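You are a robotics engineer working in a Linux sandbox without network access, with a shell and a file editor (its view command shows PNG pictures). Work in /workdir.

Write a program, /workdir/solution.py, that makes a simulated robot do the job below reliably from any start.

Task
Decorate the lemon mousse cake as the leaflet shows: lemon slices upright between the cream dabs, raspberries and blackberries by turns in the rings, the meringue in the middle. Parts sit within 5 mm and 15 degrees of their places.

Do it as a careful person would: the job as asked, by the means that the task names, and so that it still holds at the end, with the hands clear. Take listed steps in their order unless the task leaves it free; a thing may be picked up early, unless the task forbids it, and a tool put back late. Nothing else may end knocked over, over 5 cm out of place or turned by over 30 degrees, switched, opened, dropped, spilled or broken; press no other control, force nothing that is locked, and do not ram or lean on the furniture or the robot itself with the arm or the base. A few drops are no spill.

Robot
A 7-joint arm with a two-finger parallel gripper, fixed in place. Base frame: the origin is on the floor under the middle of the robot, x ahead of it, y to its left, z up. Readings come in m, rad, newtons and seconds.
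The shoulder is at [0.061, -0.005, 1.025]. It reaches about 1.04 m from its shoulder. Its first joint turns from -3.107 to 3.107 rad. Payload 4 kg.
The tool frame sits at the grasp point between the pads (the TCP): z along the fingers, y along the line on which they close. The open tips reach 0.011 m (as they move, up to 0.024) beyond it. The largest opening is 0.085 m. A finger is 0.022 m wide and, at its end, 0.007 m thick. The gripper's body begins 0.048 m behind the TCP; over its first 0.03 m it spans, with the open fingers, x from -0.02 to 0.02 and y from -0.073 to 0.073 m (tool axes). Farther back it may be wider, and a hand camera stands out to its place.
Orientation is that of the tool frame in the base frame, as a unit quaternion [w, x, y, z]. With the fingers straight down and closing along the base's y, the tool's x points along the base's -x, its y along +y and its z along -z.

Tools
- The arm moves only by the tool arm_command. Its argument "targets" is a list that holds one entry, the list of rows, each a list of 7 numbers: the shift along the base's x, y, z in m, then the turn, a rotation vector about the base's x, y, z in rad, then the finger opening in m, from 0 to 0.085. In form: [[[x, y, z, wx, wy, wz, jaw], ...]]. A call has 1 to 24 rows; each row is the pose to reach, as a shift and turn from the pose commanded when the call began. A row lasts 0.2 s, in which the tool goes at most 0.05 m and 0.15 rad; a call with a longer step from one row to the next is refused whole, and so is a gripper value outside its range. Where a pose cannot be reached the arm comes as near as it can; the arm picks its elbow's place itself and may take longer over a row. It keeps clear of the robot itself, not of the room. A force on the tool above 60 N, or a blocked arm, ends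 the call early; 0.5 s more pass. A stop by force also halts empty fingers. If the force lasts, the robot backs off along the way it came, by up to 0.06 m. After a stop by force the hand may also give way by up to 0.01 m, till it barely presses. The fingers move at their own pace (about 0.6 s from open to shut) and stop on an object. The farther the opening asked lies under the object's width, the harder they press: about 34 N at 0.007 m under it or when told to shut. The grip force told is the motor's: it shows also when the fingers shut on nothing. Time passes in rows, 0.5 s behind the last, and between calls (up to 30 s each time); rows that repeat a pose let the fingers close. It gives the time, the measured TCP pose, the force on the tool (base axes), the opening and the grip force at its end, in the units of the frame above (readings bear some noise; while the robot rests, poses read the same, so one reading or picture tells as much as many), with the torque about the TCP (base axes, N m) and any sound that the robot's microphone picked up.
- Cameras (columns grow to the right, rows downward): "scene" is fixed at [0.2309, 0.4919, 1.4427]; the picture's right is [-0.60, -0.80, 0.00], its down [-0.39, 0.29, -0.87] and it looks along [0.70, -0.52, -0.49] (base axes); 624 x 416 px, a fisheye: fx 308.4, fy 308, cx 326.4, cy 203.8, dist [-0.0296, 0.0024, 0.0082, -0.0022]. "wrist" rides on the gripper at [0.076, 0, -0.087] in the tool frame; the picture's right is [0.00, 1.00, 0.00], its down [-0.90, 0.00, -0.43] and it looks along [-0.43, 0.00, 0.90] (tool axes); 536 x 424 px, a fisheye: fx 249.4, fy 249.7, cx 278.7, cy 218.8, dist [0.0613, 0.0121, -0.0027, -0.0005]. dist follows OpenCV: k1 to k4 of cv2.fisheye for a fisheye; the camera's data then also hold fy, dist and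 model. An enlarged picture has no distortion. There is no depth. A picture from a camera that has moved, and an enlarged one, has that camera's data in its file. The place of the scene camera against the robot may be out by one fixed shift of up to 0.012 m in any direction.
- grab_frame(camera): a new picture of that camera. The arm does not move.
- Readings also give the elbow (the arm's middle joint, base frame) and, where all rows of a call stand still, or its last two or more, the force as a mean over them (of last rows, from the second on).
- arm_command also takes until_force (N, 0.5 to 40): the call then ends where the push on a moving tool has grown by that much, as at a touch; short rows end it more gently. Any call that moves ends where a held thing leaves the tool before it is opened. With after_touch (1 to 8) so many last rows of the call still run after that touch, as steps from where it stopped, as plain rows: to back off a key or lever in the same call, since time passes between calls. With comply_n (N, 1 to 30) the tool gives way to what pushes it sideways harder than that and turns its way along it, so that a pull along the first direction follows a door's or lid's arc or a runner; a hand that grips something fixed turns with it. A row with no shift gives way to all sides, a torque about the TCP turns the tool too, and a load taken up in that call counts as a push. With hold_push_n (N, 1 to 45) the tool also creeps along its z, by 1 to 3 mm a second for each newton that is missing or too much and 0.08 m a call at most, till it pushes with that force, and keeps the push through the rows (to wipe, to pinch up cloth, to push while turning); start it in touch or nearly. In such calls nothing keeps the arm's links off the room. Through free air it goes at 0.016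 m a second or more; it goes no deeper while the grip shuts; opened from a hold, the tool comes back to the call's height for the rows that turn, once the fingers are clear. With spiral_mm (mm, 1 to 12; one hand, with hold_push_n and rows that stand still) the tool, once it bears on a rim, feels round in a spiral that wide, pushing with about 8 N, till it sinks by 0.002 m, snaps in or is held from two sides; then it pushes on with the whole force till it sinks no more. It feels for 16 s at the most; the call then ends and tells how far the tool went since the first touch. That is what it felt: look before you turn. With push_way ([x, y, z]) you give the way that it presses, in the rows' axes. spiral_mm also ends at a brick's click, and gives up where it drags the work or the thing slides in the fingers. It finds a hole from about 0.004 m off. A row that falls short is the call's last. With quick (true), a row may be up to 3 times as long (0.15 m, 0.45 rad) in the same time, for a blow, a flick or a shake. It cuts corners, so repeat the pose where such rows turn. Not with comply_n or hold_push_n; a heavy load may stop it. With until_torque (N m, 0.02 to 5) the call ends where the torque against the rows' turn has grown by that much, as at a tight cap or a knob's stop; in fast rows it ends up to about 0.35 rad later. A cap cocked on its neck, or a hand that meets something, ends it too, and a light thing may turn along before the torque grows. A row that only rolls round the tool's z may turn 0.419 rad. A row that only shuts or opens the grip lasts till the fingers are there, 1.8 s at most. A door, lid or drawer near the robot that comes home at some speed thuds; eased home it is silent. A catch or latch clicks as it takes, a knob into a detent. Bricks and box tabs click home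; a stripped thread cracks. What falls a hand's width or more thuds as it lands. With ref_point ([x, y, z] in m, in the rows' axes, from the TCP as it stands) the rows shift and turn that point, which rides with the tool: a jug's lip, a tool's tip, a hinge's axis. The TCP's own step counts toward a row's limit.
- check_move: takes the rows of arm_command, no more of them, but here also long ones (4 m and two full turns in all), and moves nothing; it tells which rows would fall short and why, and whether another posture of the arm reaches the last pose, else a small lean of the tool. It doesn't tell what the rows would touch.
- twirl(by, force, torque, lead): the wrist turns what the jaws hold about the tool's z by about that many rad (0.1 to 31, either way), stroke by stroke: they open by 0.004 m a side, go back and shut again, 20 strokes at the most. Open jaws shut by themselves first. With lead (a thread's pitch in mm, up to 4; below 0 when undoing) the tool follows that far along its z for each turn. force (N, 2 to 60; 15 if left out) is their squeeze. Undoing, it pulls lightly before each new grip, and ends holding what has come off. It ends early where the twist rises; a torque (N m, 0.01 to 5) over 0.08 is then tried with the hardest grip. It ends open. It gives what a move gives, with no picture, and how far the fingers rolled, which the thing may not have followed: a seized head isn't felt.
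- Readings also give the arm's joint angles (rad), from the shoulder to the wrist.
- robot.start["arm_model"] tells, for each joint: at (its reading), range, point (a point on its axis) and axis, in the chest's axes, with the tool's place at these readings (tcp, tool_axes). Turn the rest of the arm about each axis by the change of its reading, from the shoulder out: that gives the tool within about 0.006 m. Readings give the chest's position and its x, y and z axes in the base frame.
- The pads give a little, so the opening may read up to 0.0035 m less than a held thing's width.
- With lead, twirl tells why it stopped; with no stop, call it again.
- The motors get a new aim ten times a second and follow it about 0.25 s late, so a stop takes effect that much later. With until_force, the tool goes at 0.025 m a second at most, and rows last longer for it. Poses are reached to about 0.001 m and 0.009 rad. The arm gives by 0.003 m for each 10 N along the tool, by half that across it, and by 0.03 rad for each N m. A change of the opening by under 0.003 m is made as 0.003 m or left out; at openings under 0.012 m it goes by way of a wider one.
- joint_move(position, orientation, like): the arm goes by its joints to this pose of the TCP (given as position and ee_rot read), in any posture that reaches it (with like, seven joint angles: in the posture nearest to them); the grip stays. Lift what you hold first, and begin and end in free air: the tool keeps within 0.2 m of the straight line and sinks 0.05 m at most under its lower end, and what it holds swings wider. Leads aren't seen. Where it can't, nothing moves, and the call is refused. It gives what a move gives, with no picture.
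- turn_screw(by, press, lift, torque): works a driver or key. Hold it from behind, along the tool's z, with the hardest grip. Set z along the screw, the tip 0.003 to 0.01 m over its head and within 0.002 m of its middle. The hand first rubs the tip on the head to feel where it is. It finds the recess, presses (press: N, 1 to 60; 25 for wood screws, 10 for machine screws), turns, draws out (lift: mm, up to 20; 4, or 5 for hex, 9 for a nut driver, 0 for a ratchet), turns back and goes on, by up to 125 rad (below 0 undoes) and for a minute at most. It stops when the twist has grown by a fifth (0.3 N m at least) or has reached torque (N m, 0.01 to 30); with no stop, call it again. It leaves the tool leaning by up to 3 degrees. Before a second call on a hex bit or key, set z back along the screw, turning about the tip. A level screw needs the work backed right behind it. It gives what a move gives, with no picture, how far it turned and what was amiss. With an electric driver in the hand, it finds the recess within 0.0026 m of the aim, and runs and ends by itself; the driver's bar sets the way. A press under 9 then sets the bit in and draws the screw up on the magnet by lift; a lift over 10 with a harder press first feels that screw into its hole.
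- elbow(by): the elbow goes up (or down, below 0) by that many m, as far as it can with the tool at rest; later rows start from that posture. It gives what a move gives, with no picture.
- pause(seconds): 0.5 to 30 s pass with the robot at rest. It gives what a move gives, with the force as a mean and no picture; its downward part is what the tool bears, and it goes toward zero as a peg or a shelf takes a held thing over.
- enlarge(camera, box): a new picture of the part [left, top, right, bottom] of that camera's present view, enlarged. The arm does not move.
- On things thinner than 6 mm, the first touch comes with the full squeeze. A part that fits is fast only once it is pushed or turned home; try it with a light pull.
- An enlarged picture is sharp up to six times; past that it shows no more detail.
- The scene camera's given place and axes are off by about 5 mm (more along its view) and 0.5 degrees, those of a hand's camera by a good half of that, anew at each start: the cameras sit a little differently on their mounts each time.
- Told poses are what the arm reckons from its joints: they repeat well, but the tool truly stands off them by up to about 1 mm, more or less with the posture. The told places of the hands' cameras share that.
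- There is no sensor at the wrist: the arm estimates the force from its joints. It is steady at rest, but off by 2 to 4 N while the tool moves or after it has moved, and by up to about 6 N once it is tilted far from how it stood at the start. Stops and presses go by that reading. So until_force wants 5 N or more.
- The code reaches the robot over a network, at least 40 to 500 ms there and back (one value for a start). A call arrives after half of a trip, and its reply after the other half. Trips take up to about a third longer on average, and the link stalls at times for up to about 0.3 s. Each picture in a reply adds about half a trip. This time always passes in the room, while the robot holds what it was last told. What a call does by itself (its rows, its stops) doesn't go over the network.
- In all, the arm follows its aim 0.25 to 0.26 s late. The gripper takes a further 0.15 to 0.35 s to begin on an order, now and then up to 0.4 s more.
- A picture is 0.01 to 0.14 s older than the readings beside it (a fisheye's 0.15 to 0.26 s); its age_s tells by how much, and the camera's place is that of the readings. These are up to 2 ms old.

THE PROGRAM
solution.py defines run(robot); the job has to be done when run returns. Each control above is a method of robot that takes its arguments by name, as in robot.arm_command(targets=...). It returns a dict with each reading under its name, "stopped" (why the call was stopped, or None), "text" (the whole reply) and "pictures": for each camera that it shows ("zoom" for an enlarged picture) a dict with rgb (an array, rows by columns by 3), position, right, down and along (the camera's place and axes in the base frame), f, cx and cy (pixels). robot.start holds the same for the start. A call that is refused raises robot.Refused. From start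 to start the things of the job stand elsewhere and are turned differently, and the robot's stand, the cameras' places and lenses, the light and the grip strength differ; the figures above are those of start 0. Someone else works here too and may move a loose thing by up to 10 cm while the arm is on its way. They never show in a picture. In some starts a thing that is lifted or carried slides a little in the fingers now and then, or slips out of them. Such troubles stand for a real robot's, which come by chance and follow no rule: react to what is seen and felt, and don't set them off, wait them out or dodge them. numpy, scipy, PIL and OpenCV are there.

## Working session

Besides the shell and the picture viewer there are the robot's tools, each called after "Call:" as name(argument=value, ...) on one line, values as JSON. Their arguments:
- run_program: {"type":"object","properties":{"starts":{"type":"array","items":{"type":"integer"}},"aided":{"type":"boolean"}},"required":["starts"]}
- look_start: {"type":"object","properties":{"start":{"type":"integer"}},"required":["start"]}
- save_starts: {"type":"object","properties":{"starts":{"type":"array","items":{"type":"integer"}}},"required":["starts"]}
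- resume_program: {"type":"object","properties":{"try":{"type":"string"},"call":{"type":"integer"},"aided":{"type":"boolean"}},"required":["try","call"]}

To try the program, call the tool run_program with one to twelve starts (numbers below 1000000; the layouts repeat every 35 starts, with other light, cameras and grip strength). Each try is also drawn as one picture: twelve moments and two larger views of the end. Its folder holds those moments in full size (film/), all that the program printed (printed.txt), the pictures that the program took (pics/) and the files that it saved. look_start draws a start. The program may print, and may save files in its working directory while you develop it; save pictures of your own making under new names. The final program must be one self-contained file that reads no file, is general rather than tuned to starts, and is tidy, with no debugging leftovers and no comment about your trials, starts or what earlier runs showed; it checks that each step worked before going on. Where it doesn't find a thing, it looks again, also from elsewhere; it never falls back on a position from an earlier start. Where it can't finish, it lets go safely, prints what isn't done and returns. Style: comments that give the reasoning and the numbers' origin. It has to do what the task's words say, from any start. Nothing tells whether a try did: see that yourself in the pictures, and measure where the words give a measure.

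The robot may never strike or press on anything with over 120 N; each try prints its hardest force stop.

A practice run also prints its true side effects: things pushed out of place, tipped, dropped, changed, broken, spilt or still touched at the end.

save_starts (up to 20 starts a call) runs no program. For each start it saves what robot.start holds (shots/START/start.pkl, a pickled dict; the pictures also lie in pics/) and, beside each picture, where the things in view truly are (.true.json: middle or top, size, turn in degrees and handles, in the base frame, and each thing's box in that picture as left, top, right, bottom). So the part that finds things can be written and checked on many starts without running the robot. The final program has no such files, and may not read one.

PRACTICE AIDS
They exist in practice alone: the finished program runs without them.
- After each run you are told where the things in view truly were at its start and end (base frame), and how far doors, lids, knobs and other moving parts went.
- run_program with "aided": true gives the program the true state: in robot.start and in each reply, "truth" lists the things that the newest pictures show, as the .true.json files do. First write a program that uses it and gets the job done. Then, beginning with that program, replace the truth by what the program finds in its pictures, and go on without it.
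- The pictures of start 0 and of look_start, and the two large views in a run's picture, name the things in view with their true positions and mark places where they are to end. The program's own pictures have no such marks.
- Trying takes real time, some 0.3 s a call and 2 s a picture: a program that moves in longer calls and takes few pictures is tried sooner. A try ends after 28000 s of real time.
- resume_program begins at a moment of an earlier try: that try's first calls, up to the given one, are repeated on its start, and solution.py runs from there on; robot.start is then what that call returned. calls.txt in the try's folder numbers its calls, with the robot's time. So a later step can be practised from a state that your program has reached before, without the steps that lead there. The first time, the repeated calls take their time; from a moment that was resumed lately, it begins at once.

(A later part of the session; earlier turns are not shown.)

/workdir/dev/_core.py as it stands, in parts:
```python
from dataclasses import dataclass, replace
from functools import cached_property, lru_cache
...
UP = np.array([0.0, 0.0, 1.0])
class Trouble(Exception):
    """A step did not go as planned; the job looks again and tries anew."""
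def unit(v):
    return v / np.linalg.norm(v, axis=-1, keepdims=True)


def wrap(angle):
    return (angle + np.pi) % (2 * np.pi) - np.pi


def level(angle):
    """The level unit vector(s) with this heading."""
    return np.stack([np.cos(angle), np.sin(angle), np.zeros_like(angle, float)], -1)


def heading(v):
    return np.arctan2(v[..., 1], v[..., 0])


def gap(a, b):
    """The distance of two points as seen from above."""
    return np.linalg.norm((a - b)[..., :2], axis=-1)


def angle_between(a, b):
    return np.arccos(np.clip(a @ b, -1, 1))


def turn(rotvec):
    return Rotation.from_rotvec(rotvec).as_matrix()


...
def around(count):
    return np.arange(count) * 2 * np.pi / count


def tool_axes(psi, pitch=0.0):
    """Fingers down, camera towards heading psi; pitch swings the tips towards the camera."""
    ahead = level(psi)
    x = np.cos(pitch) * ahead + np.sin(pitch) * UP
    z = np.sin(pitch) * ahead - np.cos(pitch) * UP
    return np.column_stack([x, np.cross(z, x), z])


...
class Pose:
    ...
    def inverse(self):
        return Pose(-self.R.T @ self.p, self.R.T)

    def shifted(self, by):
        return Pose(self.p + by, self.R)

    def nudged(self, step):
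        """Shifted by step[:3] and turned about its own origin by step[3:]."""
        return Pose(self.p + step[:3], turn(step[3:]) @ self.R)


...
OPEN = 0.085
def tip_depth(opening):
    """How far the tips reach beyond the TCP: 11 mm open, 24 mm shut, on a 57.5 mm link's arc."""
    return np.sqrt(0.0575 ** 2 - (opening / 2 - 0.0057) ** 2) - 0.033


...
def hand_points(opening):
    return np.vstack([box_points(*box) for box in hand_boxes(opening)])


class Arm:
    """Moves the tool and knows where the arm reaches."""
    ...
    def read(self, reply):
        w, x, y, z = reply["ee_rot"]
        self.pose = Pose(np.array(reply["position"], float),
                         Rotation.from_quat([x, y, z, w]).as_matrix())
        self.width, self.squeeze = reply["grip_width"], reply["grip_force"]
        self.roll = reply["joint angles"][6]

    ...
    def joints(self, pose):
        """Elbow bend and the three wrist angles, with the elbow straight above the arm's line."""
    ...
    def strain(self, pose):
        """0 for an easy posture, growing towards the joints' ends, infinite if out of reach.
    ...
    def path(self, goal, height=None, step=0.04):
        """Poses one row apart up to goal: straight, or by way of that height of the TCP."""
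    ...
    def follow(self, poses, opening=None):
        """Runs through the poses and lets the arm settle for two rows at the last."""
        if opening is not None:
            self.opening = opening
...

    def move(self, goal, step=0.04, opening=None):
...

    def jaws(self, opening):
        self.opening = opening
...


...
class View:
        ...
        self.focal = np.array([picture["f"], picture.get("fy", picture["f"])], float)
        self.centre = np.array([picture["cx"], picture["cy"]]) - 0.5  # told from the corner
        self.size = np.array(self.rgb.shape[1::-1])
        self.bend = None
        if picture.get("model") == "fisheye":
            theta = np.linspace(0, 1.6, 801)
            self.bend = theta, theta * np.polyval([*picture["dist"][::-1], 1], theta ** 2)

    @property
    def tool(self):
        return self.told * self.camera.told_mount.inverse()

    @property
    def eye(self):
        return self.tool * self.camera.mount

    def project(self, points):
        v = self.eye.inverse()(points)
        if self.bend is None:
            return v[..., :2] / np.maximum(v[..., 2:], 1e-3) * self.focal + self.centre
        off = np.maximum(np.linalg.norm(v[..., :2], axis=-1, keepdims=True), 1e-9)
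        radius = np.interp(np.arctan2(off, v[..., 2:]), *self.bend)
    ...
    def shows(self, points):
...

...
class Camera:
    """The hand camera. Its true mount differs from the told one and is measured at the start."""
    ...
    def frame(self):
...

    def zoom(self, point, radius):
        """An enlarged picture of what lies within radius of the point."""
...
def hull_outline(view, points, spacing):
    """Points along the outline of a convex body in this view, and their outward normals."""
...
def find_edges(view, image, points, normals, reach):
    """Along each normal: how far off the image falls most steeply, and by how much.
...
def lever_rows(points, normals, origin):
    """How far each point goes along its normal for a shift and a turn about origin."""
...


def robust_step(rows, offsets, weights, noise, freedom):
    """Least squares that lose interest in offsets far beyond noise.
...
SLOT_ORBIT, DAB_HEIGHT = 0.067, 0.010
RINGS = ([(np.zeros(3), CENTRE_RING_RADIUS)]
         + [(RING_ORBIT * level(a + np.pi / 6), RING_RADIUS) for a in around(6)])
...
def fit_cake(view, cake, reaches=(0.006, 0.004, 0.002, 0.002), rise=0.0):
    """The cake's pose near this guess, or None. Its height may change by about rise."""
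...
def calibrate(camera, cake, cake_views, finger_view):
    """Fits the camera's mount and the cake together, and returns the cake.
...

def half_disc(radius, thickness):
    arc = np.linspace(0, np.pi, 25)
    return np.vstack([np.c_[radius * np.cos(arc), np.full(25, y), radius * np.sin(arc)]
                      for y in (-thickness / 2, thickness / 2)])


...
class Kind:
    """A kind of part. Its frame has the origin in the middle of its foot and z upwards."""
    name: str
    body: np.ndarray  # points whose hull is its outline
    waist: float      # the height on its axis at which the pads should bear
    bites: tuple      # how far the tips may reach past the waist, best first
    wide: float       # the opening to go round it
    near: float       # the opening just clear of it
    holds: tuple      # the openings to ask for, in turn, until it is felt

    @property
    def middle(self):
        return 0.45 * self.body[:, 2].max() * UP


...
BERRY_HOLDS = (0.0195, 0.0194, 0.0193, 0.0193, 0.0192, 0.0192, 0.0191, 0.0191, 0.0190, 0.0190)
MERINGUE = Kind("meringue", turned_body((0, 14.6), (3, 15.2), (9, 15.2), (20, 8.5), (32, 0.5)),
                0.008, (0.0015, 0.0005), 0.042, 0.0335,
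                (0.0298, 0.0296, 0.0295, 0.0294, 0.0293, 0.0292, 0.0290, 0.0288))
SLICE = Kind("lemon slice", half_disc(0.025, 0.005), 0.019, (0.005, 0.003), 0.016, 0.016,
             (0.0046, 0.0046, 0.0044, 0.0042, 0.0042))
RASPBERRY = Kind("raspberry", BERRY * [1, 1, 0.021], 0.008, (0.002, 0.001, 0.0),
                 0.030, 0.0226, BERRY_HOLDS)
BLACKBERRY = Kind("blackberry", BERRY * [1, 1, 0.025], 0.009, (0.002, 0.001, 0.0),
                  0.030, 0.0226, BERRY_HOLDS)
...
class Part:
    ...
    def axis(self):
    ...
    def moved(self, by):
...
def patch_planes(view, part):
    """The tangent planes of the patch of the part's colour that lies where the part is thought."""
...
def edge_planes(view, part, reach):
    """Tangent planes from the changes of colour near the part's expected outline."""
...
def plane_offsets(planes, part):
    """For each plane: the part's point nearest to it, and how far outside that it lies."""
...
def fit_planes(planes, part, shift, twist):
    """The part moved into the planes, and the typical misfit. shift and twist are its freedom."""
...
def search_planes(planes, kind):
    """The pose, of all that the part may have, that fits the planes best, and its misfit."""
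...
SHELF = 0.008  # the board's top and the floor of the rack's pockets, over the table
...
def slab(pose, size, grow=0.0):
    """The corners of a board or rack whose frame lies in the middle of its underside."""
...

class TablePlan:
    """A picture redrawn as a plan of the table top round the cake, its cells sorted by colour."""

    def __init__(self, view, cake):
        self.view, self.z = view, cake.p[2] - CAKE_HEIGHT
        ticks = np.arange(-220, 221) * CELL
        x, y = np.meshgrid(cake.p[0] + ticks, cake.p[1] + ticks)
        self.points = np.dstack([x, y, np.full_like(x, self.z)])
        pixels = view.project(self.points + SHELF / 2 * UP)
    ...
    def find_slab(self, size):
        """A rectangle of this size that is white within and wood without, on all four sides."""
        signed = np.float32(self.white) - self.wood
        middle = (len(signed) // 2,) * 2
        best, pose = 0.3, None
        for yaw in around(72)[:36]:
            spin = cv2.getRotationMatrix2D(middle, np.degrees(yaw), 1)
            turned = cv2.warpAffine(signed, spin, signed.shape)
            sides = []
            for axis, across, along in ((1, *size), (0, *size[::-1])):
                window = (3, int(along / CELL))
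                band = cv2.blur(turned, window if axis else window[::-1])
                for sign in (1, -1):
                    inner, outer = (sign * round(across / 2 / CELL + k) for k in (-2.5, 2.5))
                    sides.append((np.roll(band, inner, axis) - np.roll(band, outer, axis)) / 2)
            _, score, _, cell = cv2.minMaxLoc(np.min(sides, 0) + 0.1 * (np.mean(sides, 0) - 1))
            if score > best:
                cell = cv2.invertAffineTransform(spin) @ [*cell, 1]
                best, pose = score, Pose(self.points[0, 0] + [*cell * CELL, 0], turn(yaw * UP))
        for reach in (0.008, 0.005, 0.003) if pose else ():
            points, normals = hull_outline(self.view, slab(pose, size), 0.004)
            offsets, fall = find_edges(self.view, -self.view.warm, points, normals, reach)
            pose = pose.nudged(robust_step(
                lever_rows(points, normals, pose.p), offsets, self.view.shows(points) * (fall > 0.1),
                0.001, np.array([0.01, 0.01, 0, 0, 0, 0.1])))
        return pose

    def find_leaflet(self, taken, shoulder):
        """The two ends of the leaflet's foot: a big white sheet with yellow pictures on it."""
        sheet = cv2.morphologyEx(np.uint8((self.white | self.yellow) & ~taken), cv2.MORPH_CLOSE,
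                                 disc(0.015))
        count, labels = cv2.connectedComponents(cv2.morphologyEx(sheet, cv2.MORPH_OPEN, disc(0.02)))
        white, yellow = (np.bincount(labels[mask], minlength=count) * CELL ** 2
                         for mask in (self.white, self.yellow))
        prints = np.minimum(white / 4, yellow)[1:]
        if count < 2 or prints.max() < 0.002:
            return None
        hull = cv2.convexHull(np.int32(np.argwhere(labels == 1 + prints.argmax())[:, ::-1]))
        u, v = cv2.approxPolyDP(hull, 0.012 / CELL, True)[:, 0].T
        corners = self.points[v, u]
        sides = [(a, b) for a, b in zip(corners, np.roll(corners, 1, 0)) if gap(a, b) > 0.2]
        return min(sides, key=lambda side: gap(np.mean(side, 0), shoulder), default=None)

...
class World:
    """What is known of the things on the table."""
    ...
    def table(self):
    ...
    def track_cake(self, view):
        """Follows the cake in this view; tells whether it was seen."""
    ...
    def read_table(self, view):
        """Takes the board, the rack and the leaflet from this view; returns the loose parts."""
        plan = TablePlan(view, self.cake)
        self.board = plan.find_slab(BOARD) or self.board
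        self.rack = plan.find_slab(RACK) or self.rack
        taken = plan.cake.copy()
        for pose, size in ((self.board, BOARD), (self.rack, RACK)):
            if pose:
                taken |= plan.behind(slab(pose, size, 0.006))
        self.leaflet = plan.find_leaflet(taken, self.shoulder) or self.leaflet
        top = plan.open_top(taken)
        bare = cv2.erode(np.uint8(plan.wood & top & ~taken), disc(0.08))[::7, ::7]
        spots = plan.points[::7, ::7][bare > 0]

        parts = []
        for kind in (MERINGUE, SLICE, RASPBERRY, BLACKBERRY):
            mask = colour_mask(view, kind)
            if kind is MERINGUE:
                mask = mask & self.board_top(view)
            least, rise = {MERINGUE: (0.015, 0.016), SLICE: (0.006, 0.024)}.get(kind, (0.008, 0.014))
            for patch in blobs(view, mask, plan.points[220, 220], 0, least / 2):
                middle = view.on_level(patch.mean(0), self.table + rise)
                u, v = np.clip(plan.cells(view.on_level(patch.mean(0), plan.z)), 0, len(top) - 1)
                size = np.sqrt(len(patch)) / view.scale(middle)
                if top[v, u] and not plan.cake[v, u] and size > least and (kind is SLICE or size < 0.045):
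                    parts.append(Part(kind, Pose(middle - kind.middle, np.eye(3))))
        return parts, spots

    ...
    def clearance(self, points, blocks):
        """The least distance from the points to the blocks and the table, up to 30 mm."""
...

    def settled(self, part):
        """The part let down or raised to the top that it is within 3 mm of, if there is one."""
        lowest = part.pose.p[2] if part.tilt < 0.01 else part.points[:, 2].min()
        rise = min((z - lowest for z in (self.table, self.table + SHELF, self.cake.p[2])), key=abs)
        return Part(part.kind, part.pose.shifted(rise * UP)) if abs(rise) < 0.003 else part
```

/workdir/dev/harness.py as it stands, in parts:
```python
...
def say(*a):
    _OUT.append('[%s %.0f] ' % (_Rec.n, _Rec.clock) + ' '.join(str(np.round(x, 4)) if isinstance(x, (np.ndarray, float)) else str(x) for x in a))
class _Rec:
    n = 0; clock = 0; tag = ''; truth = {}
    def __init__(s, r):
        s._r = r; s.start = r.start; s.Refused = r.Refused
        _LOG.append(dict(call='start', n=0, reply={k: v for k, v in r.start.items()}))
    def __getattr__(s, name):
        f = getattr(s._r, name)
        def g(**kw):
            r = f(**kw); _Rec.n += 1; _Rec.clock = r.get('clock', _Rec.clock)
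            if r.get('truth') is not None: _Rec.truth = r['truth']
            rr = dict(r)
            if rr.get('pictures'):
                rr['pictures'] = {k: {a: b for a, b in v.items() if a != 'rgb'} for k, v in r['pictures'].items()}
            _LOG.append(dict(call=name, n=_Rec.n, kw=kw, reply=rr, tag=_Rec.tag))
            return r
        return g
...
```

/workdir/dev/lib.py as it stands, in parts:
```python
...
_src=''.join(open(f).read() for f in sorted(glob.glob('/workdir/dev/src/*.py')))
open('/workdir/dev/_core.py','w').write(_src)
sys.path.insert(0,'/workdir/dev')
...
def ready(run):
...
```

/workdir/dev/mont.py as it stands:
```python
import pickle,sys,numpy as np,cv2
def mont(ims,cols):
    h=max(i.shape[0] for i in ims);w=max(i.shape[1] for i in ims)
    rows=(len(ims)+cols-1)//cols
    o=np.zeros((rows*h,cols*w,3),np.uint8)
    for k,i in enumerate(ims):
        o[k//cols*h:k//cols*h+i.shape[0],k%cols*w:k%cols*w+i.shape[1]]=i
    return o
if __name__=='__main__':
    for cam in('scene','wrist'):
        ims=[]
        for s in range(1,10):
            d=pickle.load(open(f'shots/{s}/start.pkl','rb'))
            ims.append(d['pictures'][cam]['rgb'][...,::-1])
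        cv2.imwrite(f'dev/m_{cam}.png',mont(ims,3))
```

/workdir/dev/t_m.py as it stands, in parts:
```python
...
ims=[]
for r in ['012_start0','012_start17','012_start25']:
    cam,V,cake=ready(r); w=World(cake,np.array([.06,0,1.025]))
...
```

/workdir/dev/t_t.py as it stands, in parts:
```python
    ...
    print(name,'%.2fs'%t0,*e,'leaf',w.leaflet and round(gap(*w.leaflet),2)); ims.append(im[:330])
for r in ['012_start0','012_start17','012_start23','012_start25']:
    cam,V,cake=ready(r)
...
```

View /workdir/dev/a.png

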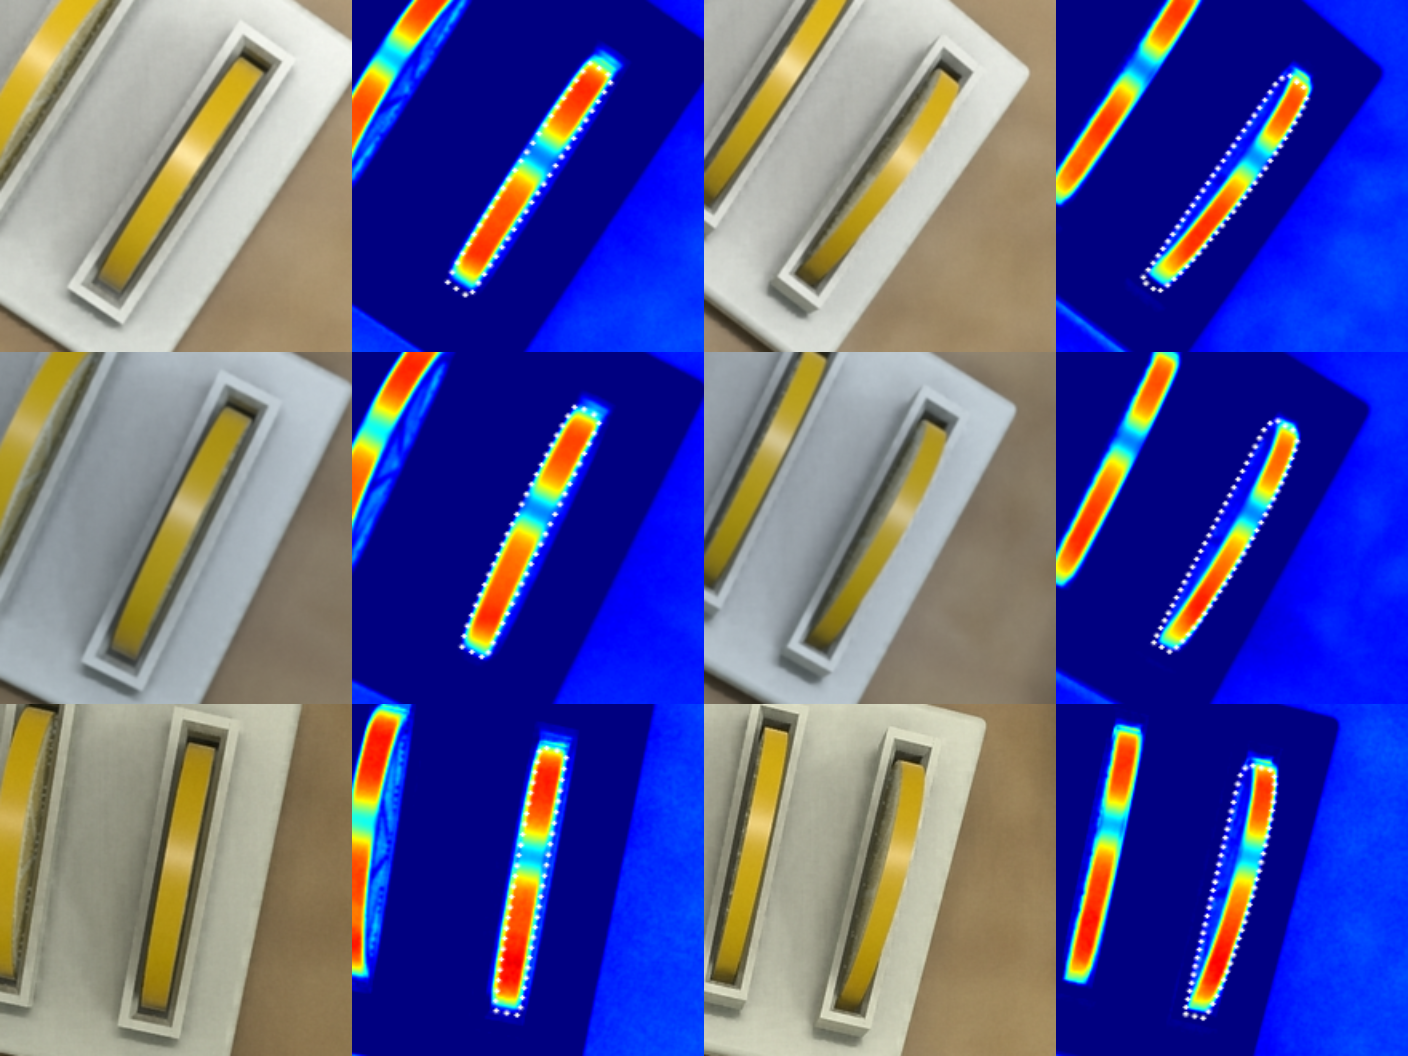

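```bash
cd /workdir/dev && python - <<'E'
import re
p='src/60_parts.py'; s=open(p).read()
s=s.replace('''def half_disc(radius, thickness):
    arc = np.linspace(0, np.pi, 25)
    return np.vstack([np.c_[radius * np.cos(arc), np.full(25, y), radius * np.sin(arc)]
                      for y in (-thickness / 2, thickness / 2)])
''','''def half_disc(length, thickness, height):
    arc = np.linspace(0, np.pi, 25)
    return np.vstack([np.c_[length / 2 * np.cos(arc), np.full(25, y), height * np.sin(arc)]
                      for y in (-thickness / 2, thickness / 2)])
''')
s=s.replace("half_disc(0.025, 0.005)","half_disc(0.0486, 0.005, 0.025)")
s=s.replace('''    near: float       # the opening just clear of it
''','''    near: float       # the opening just clear of it
    free: float       # the opening to let go of it
''')
s=s.replace("0.042, 0.0335,","0.042, 0.0335, 0.037,").replace("(0.005, 0.003), 0.016, 0.016,","(0.005, 0.003), 0.016, 0.016, 0.014,").replace("0.030, 0.0226, BERRY_HOLDS","0.030, 0.0226, 0.026, BERRY_HOLDS")
s=s.replace("(0.002, 0.001, 0.0)","(0.003, 0.002, 0.001, 0.0)")
s=s.replace('''    @property
    def points(self):''','''    @property
    def upright(self):
        return self.tilt < 0.01

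    @property
    def points(self):''')
open(p,'w').write(s)

p='src/70_table.py'; s=open(p).read()
old=s[s.index("        for reach in (0.008, 0.005, 0.003) if pose else ():"):s.index("    def find_leaflet")]
s=s.replace(old,"        return pose and fit_slab(self.view, pose, size)\n\n")
s=s.replace('''class TablePlan:''','''def fit_slab(view, pose, size):
    """The board or rack moved onto the edges between white and wood that the view shows."""
    for reach in (0.008, 0.005, 0.003):
        points, normals = hull_outline(view, slab(pose, size), 0.004)
        offsets, fall = find_edges(view, -view.warm, points, normals, reach)
        pose = pose.nudged(robust_step(
            lever_rows(points, normals, pose.p), offsets, view.shows(points) * (fall > 0.1),
            0.001, np.array([0.01, 0.01, 0, 0, 0, 0.1])))
    return pose


class TablePlan:''')
old=s[s.index("    def settled(self, part):"):]
s=s.replace(old,'''    def settled(self, part):
        """The part let down or raised to the top that it is within 4 mm of, if there is one."""
        lowest = part.points[:, 2].min() if not part.upright else part.pose.p[2]
        rise = min((z - lowest for z in (self.table, self.table + SHELF, self.cake.p[2])), key=abs)
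        return Part(part.kind, part.pose.shifted(rise * UP)) if abs(rise) < 0.004 else part

    def locate(self, guess, views):
        """The pose of the part near this guess, from its outlines in two views."""
        kind = guess.kind
        if kind is MERINGUE:
            part = guess
            for reach in (0.008, 0.004, 0.002):
                planes = np.vstack([edge_planes(view, part, reach) for view in views])
                part, misfit = fit_planes(planes, part, [0.01] * 3, [0, 0, 0])
        else:
            planes = np.vstack([patch_planes(view, guess) for view in views])
            part, misfit = search_planes(planes, kind)
        # A berry's lean is told to 5 degrees; a slice's to 15, as its foot is hard to see.
        twist = [0.1] * 3
        if part.tilt < (0.5 if kind is SLICE else 0.2):
            planes = planes[planes[:, 2] > -0.06] if kind is SLICE else planes
            twist = [0, 0, 0.2]
            stood = Pose(part.middle - kind.middle, turn(heading(part.pose.R[:, 0]) * UP))
            part, misfit = fit_planes(planes, Part(kind, stood), [0.01] * 3, twist)
        part, misfit = fit_planes(planes, self.settled(part), [0.01, 0.01, 0], twist)
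        say('locate', kind.name, part.pose.p, 'tilt', round(np.degrees(part.tilt)), 'misfit', misfit * 1e3, len(planes), err(part))  #DBG
        if len(planes) < 30 or misfit > 0.0012:
            raise Trouble(f"what lies there has not the shape of a {kind.name}")
        return part


''')
s=s.replace('''                    parts.append(Part(kind, Pose(middle - kind.middle, np.eye(3))))
''','''                    across = turn(np.pi / 2 * UP) @ (self.rack or self.cake).R
                    parts.append(Part(kind, Pose(middle - kind.middle, across)))
''')
open(p,'w').write(s)
E
cat > src/80_plan.py <<'E'
# ------------------------------------------------------------------ planning

HOVER = 0.04    # the last stretch down to a part or a place, and the first one up from it
DROPS = (0.0015, 0.0025, 0.0035)  # heights to let go from: the arm's own errors reach 1 mm


def cheapest(options):
    """Of (cost, thing) pairs the cheapest."""
    return min(options, key=lambda option: option[0], default=(np.inf, None))


def backed_off(hand, by):
    """The hand raised in the plane of its pads, so that they slide off a part without a push."""
    closing = hand.R[:, 1]
    return hand.shifted(by * unit(UP - closing[2] * closing))


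def spins(kind):
    """The turns about its own axis after which a part is the same to hand and eye."""
    return [Pose(np.zeros(3), turn(way * UP)) for way in around(2 if kind is SLICE else 24)]


def grips(kind):
    """The ways to hold a kind of part, as (cost, the part in the tool frame), cheapest first."""
    tip, options = tip_depth(kind.holds[0]), []
    for pitch in np.radians(np.arange(-126, 127, 6)):
        R = tool_axes(0.0, pitch).T
        for rank, bite in enumerate(kind.bites):
            for along in (0, 0.003, -0.003):
                pose = Pose([along, 0, tip - bite] - kind.waist * R[:, 2], R)
                options.append((0.5 * abs(pitch) + 0.08 * rank + 40 * abs(along), Part(kind, pose)))
    return sorted(options, key=lambda option: option[0])


class Planner:
    """Chooses poses of the hand that the arm reaches with ease and that keep clear of things."""

    def __init__(self, arm, camera, world):
        self.arm, self.camera, self.world = arm, camera, world

    def room(self, hand, opening, blocks):
        return self.world.clearance(hand(hand_points(round(opening, 3))), blocks)

    def viewpoint(self, target, eyes, swings=(0, 0.5, -0.5, 1, -1), back=0.2):
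        """A pose with the camera at one of the eyes, which are (cost, point) pairs.

        The target should show about back rad from the tool's axis, towards the fingers: these
        come into the picture at 0.58 rad, and its far border is at -0.43 rad.
        """
        blocks, options = self.world.blocks(target), []
        for cost, eye in eyes:
            sight = target + np.outer(np.linspace(0.04, 0.2, 20), unit(eye - target))
            if self.world.clearance(sight, blocks) < 0.008:
                continue
            for swing in swings:
                for pitch in np.arange(0, 0.7, 0.1):
                    R = tool_axes(heading(eye - self.arm.shoulder) + swing, pitch)
                    x, y, z = (target - eye) @ R
                    hand = Pose(eye - R @ self.camera.mount.p, R)
                    if -0.2 < np.arctan2(-x, z) < 0.48 and abs(np.arctan2(y, z)) < 0.6:
                        options.append((cost + self.arm.strain(hand) + 0.1 * abs(swing)
                                        + 0.4 * abs(np.arctan2(-x, z) - back), hand))
        for cost, hand in sorted(options, key=lambda option: option[0]):
            if cost < np.inf and self.room(hand, self.arm.opening, blocks) > 0.025:
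                return hand
        raise Trouble("there is no place to look from")

    def route(self, goal, held=None):
        """The lowest path to goal that keeps 15 mm from all things, or what its ends keep."""
        points = hand_points(round(self.arm.opening, 3))
        if held:
            points = np.vstack([points, held.points])

        def room(hand):
            return self.world.clearance(hand(points), self.world.blocks(hand.p))

        wanted = min(0.015, room(self.arm.aim) - 0.001, room(goal) - 0.001)
        for height in np.arange(min(self.arm.aim.p[2], goal.p[2]), self.world.table + 0.4, 0.02):
            for way in (None, height):
                if all(room(hand) > wanted for hand in self.arm.path(goal, way, step=0.015)):
                    return self.arm.path(goal, way)
        raise Trouble("there is no clear way")

    def best_hand(self, options, opening, blocks, bound=np.inf):
        """Of (cost, hand) pairs for taking or letting go, the best one below bound."""
        rated = []
        for cost, hand in options:
            # A hand that leans over 60 degrees, or 25 sideways, lies on the table with its bulk.
            if cost < bound and hand.R[2, 2] < -0.5 and abs(hand.R[2, 1]) < 0.42:
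                rated.append((cost + abs(hand.R[2, 1]) + self.arm.strain(hand), hand))
        best = bound, None
        for cost, hand in sorted(rated, key=lambda option: option[0]):
            if cost >= best[0]:
                break
            above = backed_off(hand, HOVER)
            if self.room(hand, opening, blocks) > 0.0012 and self.arm.strain(above) < np.inf:
                # Heights are known better than what stands beside the fingers.
                beside = min(self.room(backed_off(hand, by), opening, blocks)
                             for by in (0.006, HOVER))
                if beside > 0.0012:
                    best = cheapest([best, (cost + 100 * max(0, 0.006 - beside), hand)])
        return best if best[1] else (np.inf, None)

    def set_down(self, held, goals, blocks, bound=np.inf):
        """The best hand for letting the held part go at one of the (cost, pose) goals."""
        return self.best_hand(
            [(cost + 60 * (drop - DROPS[0]), goal.shifted(drop * UP) * held.pose.inverse())
             for cost, goal in goals for drop in DROPS], held.kind.free, blocks, bound)

    def onto_cake(self, held, place, bound=np.inf):
        goal = self.world.cake * place.pose
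        return self.set_down(held, [(0, goal * spin) for spin in spins(held.kind)],
                             self.world.blocks(goal.p), bound)

    def onto_table(self, held, near, bound=np.inf):
        """Stands the held part on bare table, or else lays it where it can be stood up next.

        A berry rights itself from up to 40 degrees (its foot's radius over its middle's height).
        """
        shoulder, spots = self.arm.shoulder, self.world.spots
        spots = spots[np.abs(gap(spots, shoulder) - 0.52) < 0.13]
        chosen = []
        for spot in sorted(spots, key=lambda spot: gap(spot, near)):
            if len(chosen) < 4 and all(gap(spot, other) > 0.07 for other in chosen):
                chosen.append(spot)
        # Tipping it about the closing line this way brings the hand nearer to the plumb line.
        side = np.sign(held.axis[0]) * held.pose.R.T @ [0, 1, 0]
        leans = ((0, 0), (0.15, 0.2), (0.4, 0.4), (3, np.pi / 2))
        best = bound, None
        for spot in chosen:
            goals = []
            for cost, lean in leans if held.kind in (RASPBERRY, BLACKBERRY) else leans[:1]:
                tipped = turn(lean * side)
                foot = spot - (held.kind.body @ tipped.T)[:, 2].min() * UP
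                for way in around(12):
                    goal = Pose(foot, turn(way * UP) @ tipped)
                    # One that lies square to the arm's line can be stood up by a turn sideways.
                    askew = abs(goal.R[:, 2] @ unit(spot - shoulder)) * (lean > 1)
                    goals.append((cost + gap(spot, near) + 2 * askew, goal))
            best = cheapest([best, self.set_down(held, goals, self.world.blocks(spot), best[0])])
        return best if best[1] else (np.inf, None)

    def grasp(self, part, place):
        """The hand at the part, and whether the part can go straight from there to its place."""
        blocks = self.world.blocks(part.middle, but=part)
        for direct in (True, False) if part.upright else (False,):
            best = np.inf, None
            for cost, held in grips(part.kind):
                take, hand = self.best_hand(
                    [(cost, part.pose * spin * held.pose.inverse()) for spin in spins(part.kind)],
                    part.kind.wide, blocks, best[0])
                if hand:
                    leave, _ = (self.onto_cake(held, place, best[0] - take) if direct
                                else self.onto_table(held, part.middle, best[0] - take))
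                    best = cheapest([best, (take + leave, hand)])
            if best[1]:
                say('grasp', direct, 'cost', best[0], 'held', (best[1].inverse() * part.pose).p * 1e3, 'lean', np.degrees(angle_between(best[1].R[:, 2], -UP)))  #DBG
                return best[1], direct
        raise Trouble(f"the {part.kind.name} cannot be got at")


E
cat > src/90_job.py <<'E'
# ------------------------------------------------------------------ the job

def places():
    """The parts as they are to stand, in the cake's frame and in the order of the leaflet."""
    rings = [Pose(middle, np.eye(3)) for middle, _ in RINGS]
    return ([Part(MERINGUE, rings[0])]
            + [Part(SLICE, Pose(SLOT_ORBIT * level(way), turn(way * UP))) for way in around(6)]
            + [Part(RASPBERRY, ring) for ring in rings[1::2]]
            + [Part(BLACKBERRY, ring) for ring in rings[2::2]])


class Job:
    def __init__(self, robot):
        self.arm = Arm(robot)
        self.camera = Camera(robot, self.arm)
        self.world = self.planner = None
        self.places = places()
        self.held = None   # the part in the fingers, in the tool frame
        self.failed = []   # where attempts at a part have come to nothing

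    def travel(self, goal, opening=None):
        if opening is not None and not self.held:
            self.arm.opening = opening
        self.arm.follow(self.planner.route(goal, self.held))

    def look_from(self, target, eyes, **options):
        self.travel(self.planner.viewpoint(target, eyes, **options))

    def inward(self, point):
        return level(heading(self.arm.shoulder - point))

    def find_cake(self):
        """Looks round from above, beginning ahead and to the left, where the scene camera is."""
        height = self.arm.shoulder[2] + 0.08
        for way in (0.6, 0.2, 1.0, -0.2, 1.4):
            goal = Pose(0.5 * level(way) + height * UP, tool_axes(way, 0.3))
            self.arm.follow(self.arm.path(goal, height), OPEN)
            cake = find_cake(self.camera.frame())
            if cake is not None:
                return cake
        raise Trouble("the cake is nowhere to be seen")

    def get_bearings(self):
        """Finds the cake and measures the camera's mount on it."""
        self.world = World(self.find_cake(), self.arm.shoulder)
        self.planner = Planner(self.arm, self.camera, self.world)
        middle, views = self.world.cake.p, []
        for swing in (1.4, -1.4):
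            aside = 0.03 * level(heading(-self.inward(middle)) + swing)
            self.look_from(middle, [(0, middle + aside + 0.24 * UP)], swings=[swing], back=0.4)
            _Rec.tag = 'cake'  #DBG
            views.append(self.camera.zoom(middle, 0.13))
        _Rec.tag = 'tips'  #DBG
        fingers = self.camera.zoom(self.arm.pose(np.array([0.005, 0, 0.005])), 0.06)
        first, second = (find_cake(view) for view in views)
        # The told mount puts the two up to 15 mm apart; more means that the cake has been moved.
        if first is None or second is None or gap(first.p, second.p) > 0.02:
            raise Trouble("the cake is not where it was")
        cake = calibrate(self.camera, first, views, fingers)
        checks = [fit_cake(view, cake) for view in views]
        if any(check is None or gap(check.p, cake.p) > 0.001 for check in checks):
            raise Trouble("the camera's mount could not be measured")
        # The ring nearest to the robot gets a raspberry, as the front one does on the leaflet.
        sixths = round((heading(self.inward(cake.p)) - heading(cake.R[:, 0])) / (np.pi / 3) - 0.5)
        self.world.cake = Pose(cake.p, turn(sixths * np.pi / 3 * UP) @ cake.R)
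        say('cake', cake.p, 'mount', (self.camera.mount.p - self.camera.told_mount.p) * 1e3, 'white', self.camera.white)  #DBG
        self.look_from(cake.p, [(0, cake.p + 0.36 * UP)], back=0.45)
        _Rec.tag = 'leaflet'  #DBG
        self.world.read_table(self.camera.frame())

    def survey(self, kind=None):
        """Maps the table from above the cake; if no part of this kind shows, from elsewhere."""
        world = self.world
        for aside, height in ((0, 0.40), (0.2, 0.32), (-0.2, 0.32)):
            inward = self.inward(world.cake.p)
            over = world.cake.p + aside * np.cross(UP, inward)
            self.look_from(over, [(10 * by, over + by * inward + height * UP)
                                  for by in (0.06, 0.12, 0.18)], back=0.08)
            _Rec.tag = 'survey'  #DBG
            view = self.camera.frame()
            if world.track_cake(view):
                world.loose, world.spots = world.read_table(view)
                say('survey', world.cake.p, [sum(p.kind is k for p in world.loose) for k in (MERINGUE, SLICE, RASPBERRY, BLACKBERRY)], 'board', bool(world.board), 'rack', bool(world.rack), 'leaflet', bool(world.leaflet))  #DBG
                if kind is None or any(part.kind is kind for part in world.loose):
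                    return
        raise Trouble(f"no {kind.name if kind else 'cake'} is to be seen")

    def examine(self, guess):
        """Measures a part, and what lies next to it, in two close views 0.11 m apart."""
        world, middle = self.world, guess.middle
        inward = self.inward(middle)
        self.look_from(middle, [(3 * by, middle + by * inward + 0.26 * UP)
                                for by in (0.02, 0.06, 0.10, 0.14)])
        _Rec.tag = 'A ' + guess.kind.name  #DBG
        views = [self.camera.zoom(middle, 0.075)]
        # Along its own plane a slice stays well apart from the next ones in the picture.
        along = guess.pose.R[:, 0] * (guess.kind is SLICE)
        self.look_from(middle, [(-0.2 * way @ inward - abs(way @ along),
                                 views[0].eye.p + 0.11 * way) for way in level(around(12))])
        _Rec.tag = 'B ' + guess.kind.name  #DBG
        views.append(self.camera.zoom(middle, 0.075))
        part = world.locate(guess, views)
        for k, other in enumerate(world.loose):
            if other is guess:
                world.loose[k] = part
            elif gap(other.middle, middle) < 0.055:
                with suppress(Trouble):
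                    world.loose[k] = world.locate(other, views)
        return part

    def close_on(self, kind):
        """Closes the fingers just so far that the part is felt.

        The fingers stop up to 1 mm off the opening asked, and a berry bursts if they are asked
        to go 1 mm further than it lets them. So each try begins clear of the part.
        """
        for opening in kind.holds:
            if self.arm.opening != kind.near:
                self.arm.jaws(kind.near)
            self.arm.jaws(opening)
            felt = [self.arm.squeeze]
            for _ in range(2):
                self.arm.jaws(opening)
                felt.append(self.arm.squeeze)
            say('close', opening, self.arm.width, felt)  #DBG
            # Empty fingers read up to 0.3 N.
            if np.mean(felt) > 0.5:
                return
        raise Trouble(f"the fingers found no {kind.name}")

    def pick(self, part, hand):
        """Takes the part with this pose of the hand and lifts it."""
        arm, kind = self.arm, part.kind
        self.travel(backed_off(hand, HOVER), kind.wide)
        _Rec.tag = 'hover ' + kind.name  #DBG
        view = self.camera.zoom(part.middle, 0.05)
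        planes = edge_planes(view, part, 0.004) if kind is MERINGUE else patch_planes(view, part)
        off = np.abs(plane_offsets(planes, part)[1])
        say('hover', len(planes), np.median(off) * 1e3 if len(off) else None, err(part))  #DBG
        if len(planes) < 6 or np.median(off) > 0.002:
            raise Trouble(f"the {kind.name} has been moved")
        arm.move(hand, step=0.015)
        self.close_on(kind)
        _Rec.tag = 'closed ' + kind.name  #DBG
        self.camera.zoom(part.middle, 0.04)
        held = part.moved(arm.pose.inverse())
        # Closing has brought the part into the middle between the pads.
        self.held = Part(kind, held.pose.shifted([0, -held.middle[1], 0]))
        say('closed', err(self.held.moved(arm.pose)))  #DBG
        self.world.loose = [p for p in self.world.loose if gap(p.middle, part.middle) > 0.008]
        arm.move(backed_off(hand, HOVER), step=0.015)
        _Rec.tag = 'lifted ' + kind.name  #DBG
        self.camera.zoom(self.held.moved(arm.pose).middle, 0.04)  #DBG
        say('lifted', err(self.held.moved(arm.pose)))  #DBG

    def let_go(self, hand):
        self.arm.move(hand, step=0.008)
        self.arm.jaws(self.held.kind.free)
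        self.held = None
        self.arm.move(backed_off(hand, HOVER), step=0.015)

    def put(self, place):
        """Brings the held part to its place, with a fresh look at the cake twice on the way."""
        world, arm = self.world, self.arm
        _, hand = self.planner.onto_cake(self.held, place)
        if hand is None:
            return self.put_aside()
        goal = world.cake.inverse() * hand * self.held.pose
        say('put', goal.p * 1e3, 'heading', np.degrees(wrap(heading(hand.R[:, 0]) - heading(hand.p))))  #DBG
        self.travel(backed_off(hand, HOVER))
        for height in (0.012, 0):
            before = world.cake
            _Rec.tag = 'over%d ' % (height * 1e3) + place.kind.name  #DBG
            if not world.track_cake(self.camera.frame()) or gap(world.cake.p, before.p) > 0.005:
                raise Trouble("the cake has been moved")
            self.camera.zoom(self.held.moved(arm.pose).middle, 0.04)
            say('over', (world.cake.p - before.p) * 1e3, fit_cake.quality, err(self.held.moved(arm.pose)))  #DBG
            hand = world.cake * goal * self.held.pose.inverse()
            if height:
                arm.move(backed_off(hand, height), step=0.015)
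        self.let_go(hand)
        world.placed[place] = place

    def put_aside(self):
        """Sets the held part down on bare table."""
        _, hand = self.planner.onto_table(self.held, self.arm.pose.p)
        if hand is None:
            raise Trouble("there is no room on the table")
        part = self.held.moved(hand)
        say('aside', part.pose.p, 'tilt', np.degrees(part.tilt))  #DBG
        self.travel(backed_off(hand, HOVER))
        self.let_go(hand)
        self.world.loose.append(part)

    def inspect(self):
        middle = self.world.cake.p
        for side in (0.8, -0.8):
            way = heading(self.inward(middle)) + side
            self.look_from(middle, [(0, middle + 0.14 * level(way) + 0.22 * UP)])
            _Rec.tag = 'inspect'  #DBG
            self.world.track_cake(self.camera.zoom(middle, 0.11))
        say('inspect', [err(p.moved(self.world.cake)) for p in list(self.world.placed)[-1:]])  #DBG

    def step(self, place):
        """One attempt to bring a part nearer to its place."""
        world = self.world
        if self.held:
            self.survey()
        else:
            self.survey(place.kind)
            guess = min((part for part in world.loose if part.kind is place.kind), key=lambda part: (
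                sum(gap(part.middle, spot) < 0.02 for spot in self.failed),
                gap(part.middle, self.arm.shoulder)))
            self.failed.append(guess.middle)
            part = self.examine(guess)
            hand, direct = self.planner.grasp(part, place)
            self.pick(part, hand)
            self.failed.pop()
            if not direct:
                return self.put_aside()
        self.put(place)
        self.inspect()

    def recover(self, trouble):
        """Backs away from whatever the hand was doing."""
        say('TROUBLE', trouble)  #DBG
        if "left the tool" in str(trouble):
            self.held = None
        if not self.held:
            self.arm.jaws(max(self.arm.opening, 0.03) if self.arm.opening > 0.017 else 0.016)
        self.arm.move(backed_off(self.arm.aim, HOVER), step=0.015)

    def run(self):
        for attempt in range(3):
            with suppress(Trouble):
                self.get_bearings()
                break
        for place in self.places:
            for attempt in range(6):
                if place in self.world.placed:
                    break
                say('---', place.kind.name, self.places.index(place), attempt)  #DBG
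                try:
                    self.step(place)
                except Trouble as trouble:
                    self.recover(trouble)
        self.survey()
        report(self)  #DBG


def run(robot):
    Job(robot).run()
E
sed -i 's/^from dataclasses import dataclass, replace/from contextlib import suppress\nfrom dataclasses import dataclass/' src/10_base.py
python - <<'E'
p='/workdir/dev/harness.py'; s=open(p).read()
s=s.replace("class _Rec:",'''def err(part):
    """estimate minus truth of the part's centre, mm, and the true tilt"""
    T = [t for t in (_Rec.truth or []) if part.kind.name in t['name'] and 'rack' not in t['name']]
    if not T: return '-'
    H = {'meringue': .032, 'lemon slice': .025, 'raspberry': .021, 'blackberry': .025}[part.kind.name]
    c = part.pose(H / 2 * UP); t = min(T, key=lambda t: np.linalg.norm(t['centre'] - c))
    return 'err %s t%s' % (np.round((c - t['centre']) * 1e3, 1), t['tilt'])
def report(job):
    for p in job.places: say('final', p.kind.name, p in job.world.placed, err(p.moved(job.world.cake)))
class _Rec:''',1)
open(p,'w').write(s)
p='/workdir/dev/lib.py'; s=open(p).read()
s=s.replace("open('/workdir/dev/_core.py','w').write(_src)","_h=open('/workdir/dev/harness.py').read(); open('/workdir/dev/_core.py','w').write(_src+_h[:_h.index('_main = run')])")
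open(p,'w').write(s)
E
cat > t_plan.py <<'E'
from lib import *
import time
for r in ['012_start0','012_start17','012_start23','012_start25']:
    cam,V,cake=ready(r); w=World(cake,cam.arm.shoulder); 
    for v in V:
        if v.tag=='survey2': w.read_table(v)
    w.loose,w.spots=w.read_table(V[0]); pl=Planner(cam.arm,cam,w)
    P=[v for v in V if v.tag.startswith('part ')]; PL=places()
    for a,b in zip(P[::2],P[1::2]):
        c=np.array(eval(a.tag[a.tag.index('['):])); g=min(w.loose,key=lambda p:gap(p.middle,c)); _core._Rec.truth=a.truth
        p=w.locate(g,[a,b]); w.loose[w.loose.index(g)]=p; t0=time.time()
        if p.kind is SLICE: continue
        try: pl.grasp(p,[q for q in PL if q.kind is p.kind][0])
        except Trouble as e: say(e)
        say('   %.1fs d %.2f'%(time.time()-t0,gap(p.middle,w.shoulder)))
    print('\n'.join(l[6:] for l in _core._OUT)); _core._OUT.clear()
E
python t_plan.py
```

```text
Traceback (most recent call last):
  File "/workdir/dev/t_plan.py", line 10, in <module>
    c=np.array(eval(a.tag[a.tag.index('['):])); g=min(w.loose,key=lambda p:gap(p.middle,c)); _core._Rec.truth=a.truth
                                                                                             ^^^^^
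NameError: name '_core' is not defined
```

```bash
cd /workdir/dev && sed -i 's/^from lib import \*/from lib import *; import _core/' t_plan.py && python t_plan.py
```

```text
locate lemon slice [0.3765 0.5367 0.7482] tilt 0 misfit 0.427 51 err [1.5 0.7 0.7] t0
locate lemon slice [0.3213 0.648  0.7482] tilt 0 misfit 0.4428 50 err [ 1.3 -0.   0.7] t0
locate raspberry [0.5967 0.2665 0.755 ] tilt 120 misfit 0.203 64 err [ 0.9 -0.5  0.7] t122
the raspberry cannot be got at
   2.2s d 0.60
locate blackberry [0.7545 0.1027 0.7503] tilt 85 misfit 0.216 64 err [ 0.2 -1.3  1.4] t90
the blackberry cannot be got at
   2.7s d 0.71
locate raspberry [0.685  0.0781 0.7402] tilt 0 misfit 0.1645 64 err [ 1.  -0.9 -0.3] t0
grasp True cost 0.2218 held [ 0.      0.     29.3572] lean 0.0
   0.5s d 0.63
locate blackberry [0.5218 0.1745 0.7402] tilt 0 misfit 0.2381 64 err [ 0.8 -0.5 -0.3] t0
grasp True cost 0.1236 held [ 0.      0.     30.3572] lean 0.0
   0.3s d 0.49
locate raspberry [0.8166 0.1669 0.7402] tilt 0 misfit 0.24 64 err [ 0.6 -1.1 -0.3] t0
grasp True cost 0.4026 held [-1.6633  0.     30.1824] lean 12.0
   0.7s d 0.77
locate blackberry [0.6621 0.2223 0.7482] tilt 0 misfit 0.2296 64 err [ 1.1 -0.7 -0.3] t0
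grasp True cost 0.1081 held [ 0.      0.     30.3572] lean 0.0
   0.3s d 0.64
locate meringue [0.734  0.1742 0.7482] tilt 0 misfit 0.6644 98 err [ 1.  -0.8  0.2] t0
grasp True cost 0.0082 held [ 0.      0.     30.2592] lean 0.0
   0.1s d 0.70
locate lemon slice [0.3344 0.5577 0.7482] tilt 0 misfit 0.4203 50 err [ 0.4 -0.3  0.7] t0
locate lemon slice [0.2585 0.6557 0.7482] tilt 0 misfit 0.4326 51 err [0.5 0.7 0.7] t0
locate raspberry [0.6896 0.3452 0.7494] tilt 83 misfit 0.2274 64 err [ 0.3 -0.9  0.7] t90
the raspberry cannot be got at
   1.4s d 0.72
locate blackberry [0.5853 0.3034 0.7495] tilt 87 misfit 0.2266 64 err [ 0.5 -0.8  0.1] t90
the blackberry cannot be got at
   3.5s d 0.60
locate raspberry [0.786  0.2069 0.7506] tilt 91 misfit 0.2469 64 err [0.2 0.3 0.4] t90
the raspberry cannot be got at
   2.5s d 0.75
locate blackberry [0.6775 0.1538 0.7402] tilt 0 misfit 0.2214 64 err [ 0.5 -0.2 -0.3] t0
grasp True cost 0.1028 held [ 0.      0.     30.3572] lean 0.0
   0.2s d 0.63
locate raspberry [0.7986 0.2572 0.7402] tilt 0 misfit 0.1585 64 err [-0.4 -0.8 -0.3] t0
grasp True cost 0.4295 held [-1.6633  0.     30.1824] lean 12.0
   0.7s d 0.78
locate blackberry [0.6633 0.2458 0.7482] tilt 0 misfit 0.2196 64 err [ 0.3 -0.2 -0.3] t0
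grasp True cost 0.0999 held [ 0.      0.     30.3572] lean 0.0
   0.3s d 0.65
locate meringue [0.7334 0.2453 0.7482] tilt 0 misfit 0.6506 98 err [0.4 0.3 0.2] t0
grasp True cost 0.0617 held [-0.8362  0.     30.2154] lean 6.0
   0.1s d 0.71
locate lemon slice [0.3355 0.5657 0.7482] tilt 0 misfit 0.5771 51 err [0.5 0.7 0.7] t0
locate lemon slice [0.2337 0.6358 0.7482] tilt 0 misfit 0.4785 51 err [ 0.7 -0.2  0.7] t0
locate raspberry [0.7245 0.1724 0.7482] tilt 0 misfit 0.3504 64 err [ 0.5 -0.6  0.7] t0
grasp True cost 0.2024 held [ 0.      0.     29.3572] lean 0.0
   0.5s d 0.68
locate blackberry [0.5429 0.2415 0.7419] tilt 17 misfit 0.1736 64 err [ 0.2 -0.1 -0.1] t17
grasp False cost 0.2658 held [ 2.7812  0.     29.9167] lean 1.5597
   0.4s d 0.53
locate raspberry [0.5858 0.1825 0.7402] tilt 0 misfit 0.2488 64 err [ 0.8  0.5 -0.3] t0
grasp True cost 0.2153 held [ 0.      0.     29.3572] lean 0.0
   0.6s d 0.55
locate blackberry [0.6601 0.1422 0.7482] tilt 0 misfit 0.242 64 err [ 0.1  0.2 -0.3] t0
grasp True cost 0.1027 held [ 0.      0.     30.3572] lean 0.0
   0.2s d 0.61
locate raspberry [0.6946 0.1182 0.7402] tilt 0 misfit 0.1768 64 err [-0.4 -0.8 -0.3] t0
grasp True cost 0.2933 held [ 0.      0.     31.3572] lean 0.0
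   0.8s d 0.64
locate blackberry [0.6557 0.1901 0.7482] tilt 0 misfit 0.2683 64 err [ 0.7  0.1 -0.3] t0
grasp True cost 0.1034 held [ 0.      0.     30.3572] lean 0.0
   0.2s d 0.62
locate meringue [0.6909 0.23   0.7482] tilt 0 misfit 0.6694 98 err [-0.1 -0.   0.2] t0
grasp True cost 0.0081 held [ 0.      0.     30.2592] lean 0.0
   0.1s d 0.67
locate lemon slice [0.3856 0.3307 0.7487] tilt 0 misfit 0.5493 51 err [0.6 0.7 1.2] t0
locate lemon slice [0.3155 0.4333 0.7487] tilt 0 misfit 0.6086 51 err [0.5 1.3 1.2] t0
locate raspberry [ 0.8173 -0.0517  0.7561] tilt 122 misfit 0.1895 64 err [-0.8  0.7  1.5] t122
the raspberry cannot be got at
   0.7s d 0.76
locate blackberry [0.7025 0.0312 0.7487] tilt 0 misfit 0.1899 64 err [-0.5  0.2  0.2] t0
grasp True cost 0.0998 held [ 0.      0.     30.3572] lean 0.0
   0.2s d 0.64
locate raspberry [ 0.7223 -0.0252  0.7487] tilt 0 misfit 0.3557 64 err [-0.7 -0.2  0.2] t0
grasp True cost 0.1987 held [ 0.      0.     29.3572] lean 0.0
   0.5s d 0.66
locate blackberry [0.5867 0.034  0.7407] tilt 0 misfit 0.1885 64 err [-0.3 -0.   0.2] t0
grasp True cost 0.0986 held [ 0.      0.     30.3572] lean 0.0
   0.2s d 0.52
locate raspberry [ 0.9016 -0.0132  0.7407] tilt 0 misfit 0.2242 64 err [-0.4 -0.2  0.2] t0
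grasp True cost 0.6395 held [-3.2539  0.     31.6656] lean 24.0
   1.1s d 0.84
locate blackberry [ 0.6538 -0.0161  0.7407] tilt 0 misfit 0.1803 64 err [-0.2 -0.1  0.2] t0
grasp True cost 0.2439 held [-0.9408 -0.     32.3079] lean 6.0
   0.6s d 0.59
locate meringue [ 0.7683 -0.0015  0.7487] tilt 0 misfit 0.6902 97 err [-0.7  0.5  0.7] t0
grasp True cost 0.043 held [ 0.      0.     30.2592] lean 0.0
   0.1s d 0.70
```

```bash
cd /workdir/dev && cat > t_p.py <<'E'
from lib import *; import _core
cam,V,cake=ready('012_start17'); w=World(cake,cam.arm.shoulder)
w.loose,w.spots=w.read_table(V[0]); pl=Planner(cam.arm,cam,w)
P=[v for v in V if v.tag.startswith('part black')]; a,b=P[:2]
c=np.array(eval(a.tag[a.tag.index('['):])); g=min(w.loose,key=lambda p:gap(p.middle,c)); p=w.locate(g,[a,b]); w.loose[w.loose.index(g)]=p
bl=w.blocks(p.middle,but=p); print(p.pose.p,p.axis,p.points[:,2].min(),w.table,cake.p); print(bl[-8:])
for pitch in(-90,-60,-45,-30,30,45,60,90):
    R=tool_axes(0.0,np.radians(pitch)).T; held=Part(p.kind,Pose([0,0,tip_depth(.0195)-.002]-p.kind.waist*R[:,2],R))
    H=[p.pose*s*held.pose.inverse() for s in spins(p.kind)]; h=min(H,key=lambda h:h.R[2,2])
    print(pitch,h.R[2],cam.arm.strain(h),np.array(cam.arm.joints(h)),pl.room(h,.03,bl),pl.room(h,.03,bl[:0]),pl.onto_table(held,p.middle)[0])
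E
python t_p.py
```

```text
[0.5853 0.3034 0.7495] [-0.707   0.7057  0.047 ] 0.7402450177413761 0.7402389522513638 [0.4766 0.4431 0.8182]
[[0.5333 0.4073 5.7203 0.012  0.01   0.005  0.8282]
 [0.6848 0.2602 2.3614 0.095  0.055  0.     0.7482]
 [0.7339 0.2458 0.     0.     0.     0.0152 0.7738]
 [0.7953 0.2597 0.     0.     0.     0.0098 0.7657]
 [0.6944 0.3524 0.     0.     0.     0.0098 0.7657]
 [0.7894 0.2029 0.     0.     0.     0.0098 0.7657]
 [0.6658 0.2457 0.     0.     0.     0.0098 0.7679]
 [0.676  0.1565 0.     0.     0.     0.0098 0.7679]]
-90 [-0.047   0.1281 -0.9906] 0.06564186637777458 [ 0.9942  0.0145  1.2149 -1.3128] 0.004064164871350269 0.00495442132818924 inf
-60 [ 0.4546  0.1281 -0.8814] 0.09134932317216457 [ 1.145   0.5313  1.1265 -1.827 ] -0.008639070097908208 0.0006228066759161877 inf
-45 [ 0.6672  0.1281 -0.7338] 0.16767003992637342 [ 1.1507  0.7761  1.2126 -2.0644] -0.03382320320399934 -0.0015116436633383357 0.15363016078939035
-30 [ 0.8344  0.1281 -0.5361] 0.35060790925183943 [ 1.1101  0.9723  1.3567 -2.2387] -0.05537544164790087 -0.0030766242395547927 0.08339246965402902
30 [-0.8344 -0.1281 -0.5361] 0.045145922715116346 [1.1101 0.9723 1.3567 0.9029] -0.09040080635214053 -0.026309132919380085 0.3326960023911632
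45 [-0.6672 -0.1281 -0.7338] 0.0538572498258528 [1.1507 0.7761 1.2126 1.0771] -0.06764540840946154 -0.0015116436633383357 0.6190513795155681
60 [-0.4546 -0.1281 -0.8814] 0.06573030950732506 [1.145  0.5313 1.1265 1.3146] -0.03121651468359865 0.0006228066759162987 0.7959884364523198
90 [ 0.047  -0.1281 -0.9906] 0.0914377663017151 [0.9942 0.0145 1.2149 1.8288] 0.004064164871350309 0.00495442132818924 inf
```

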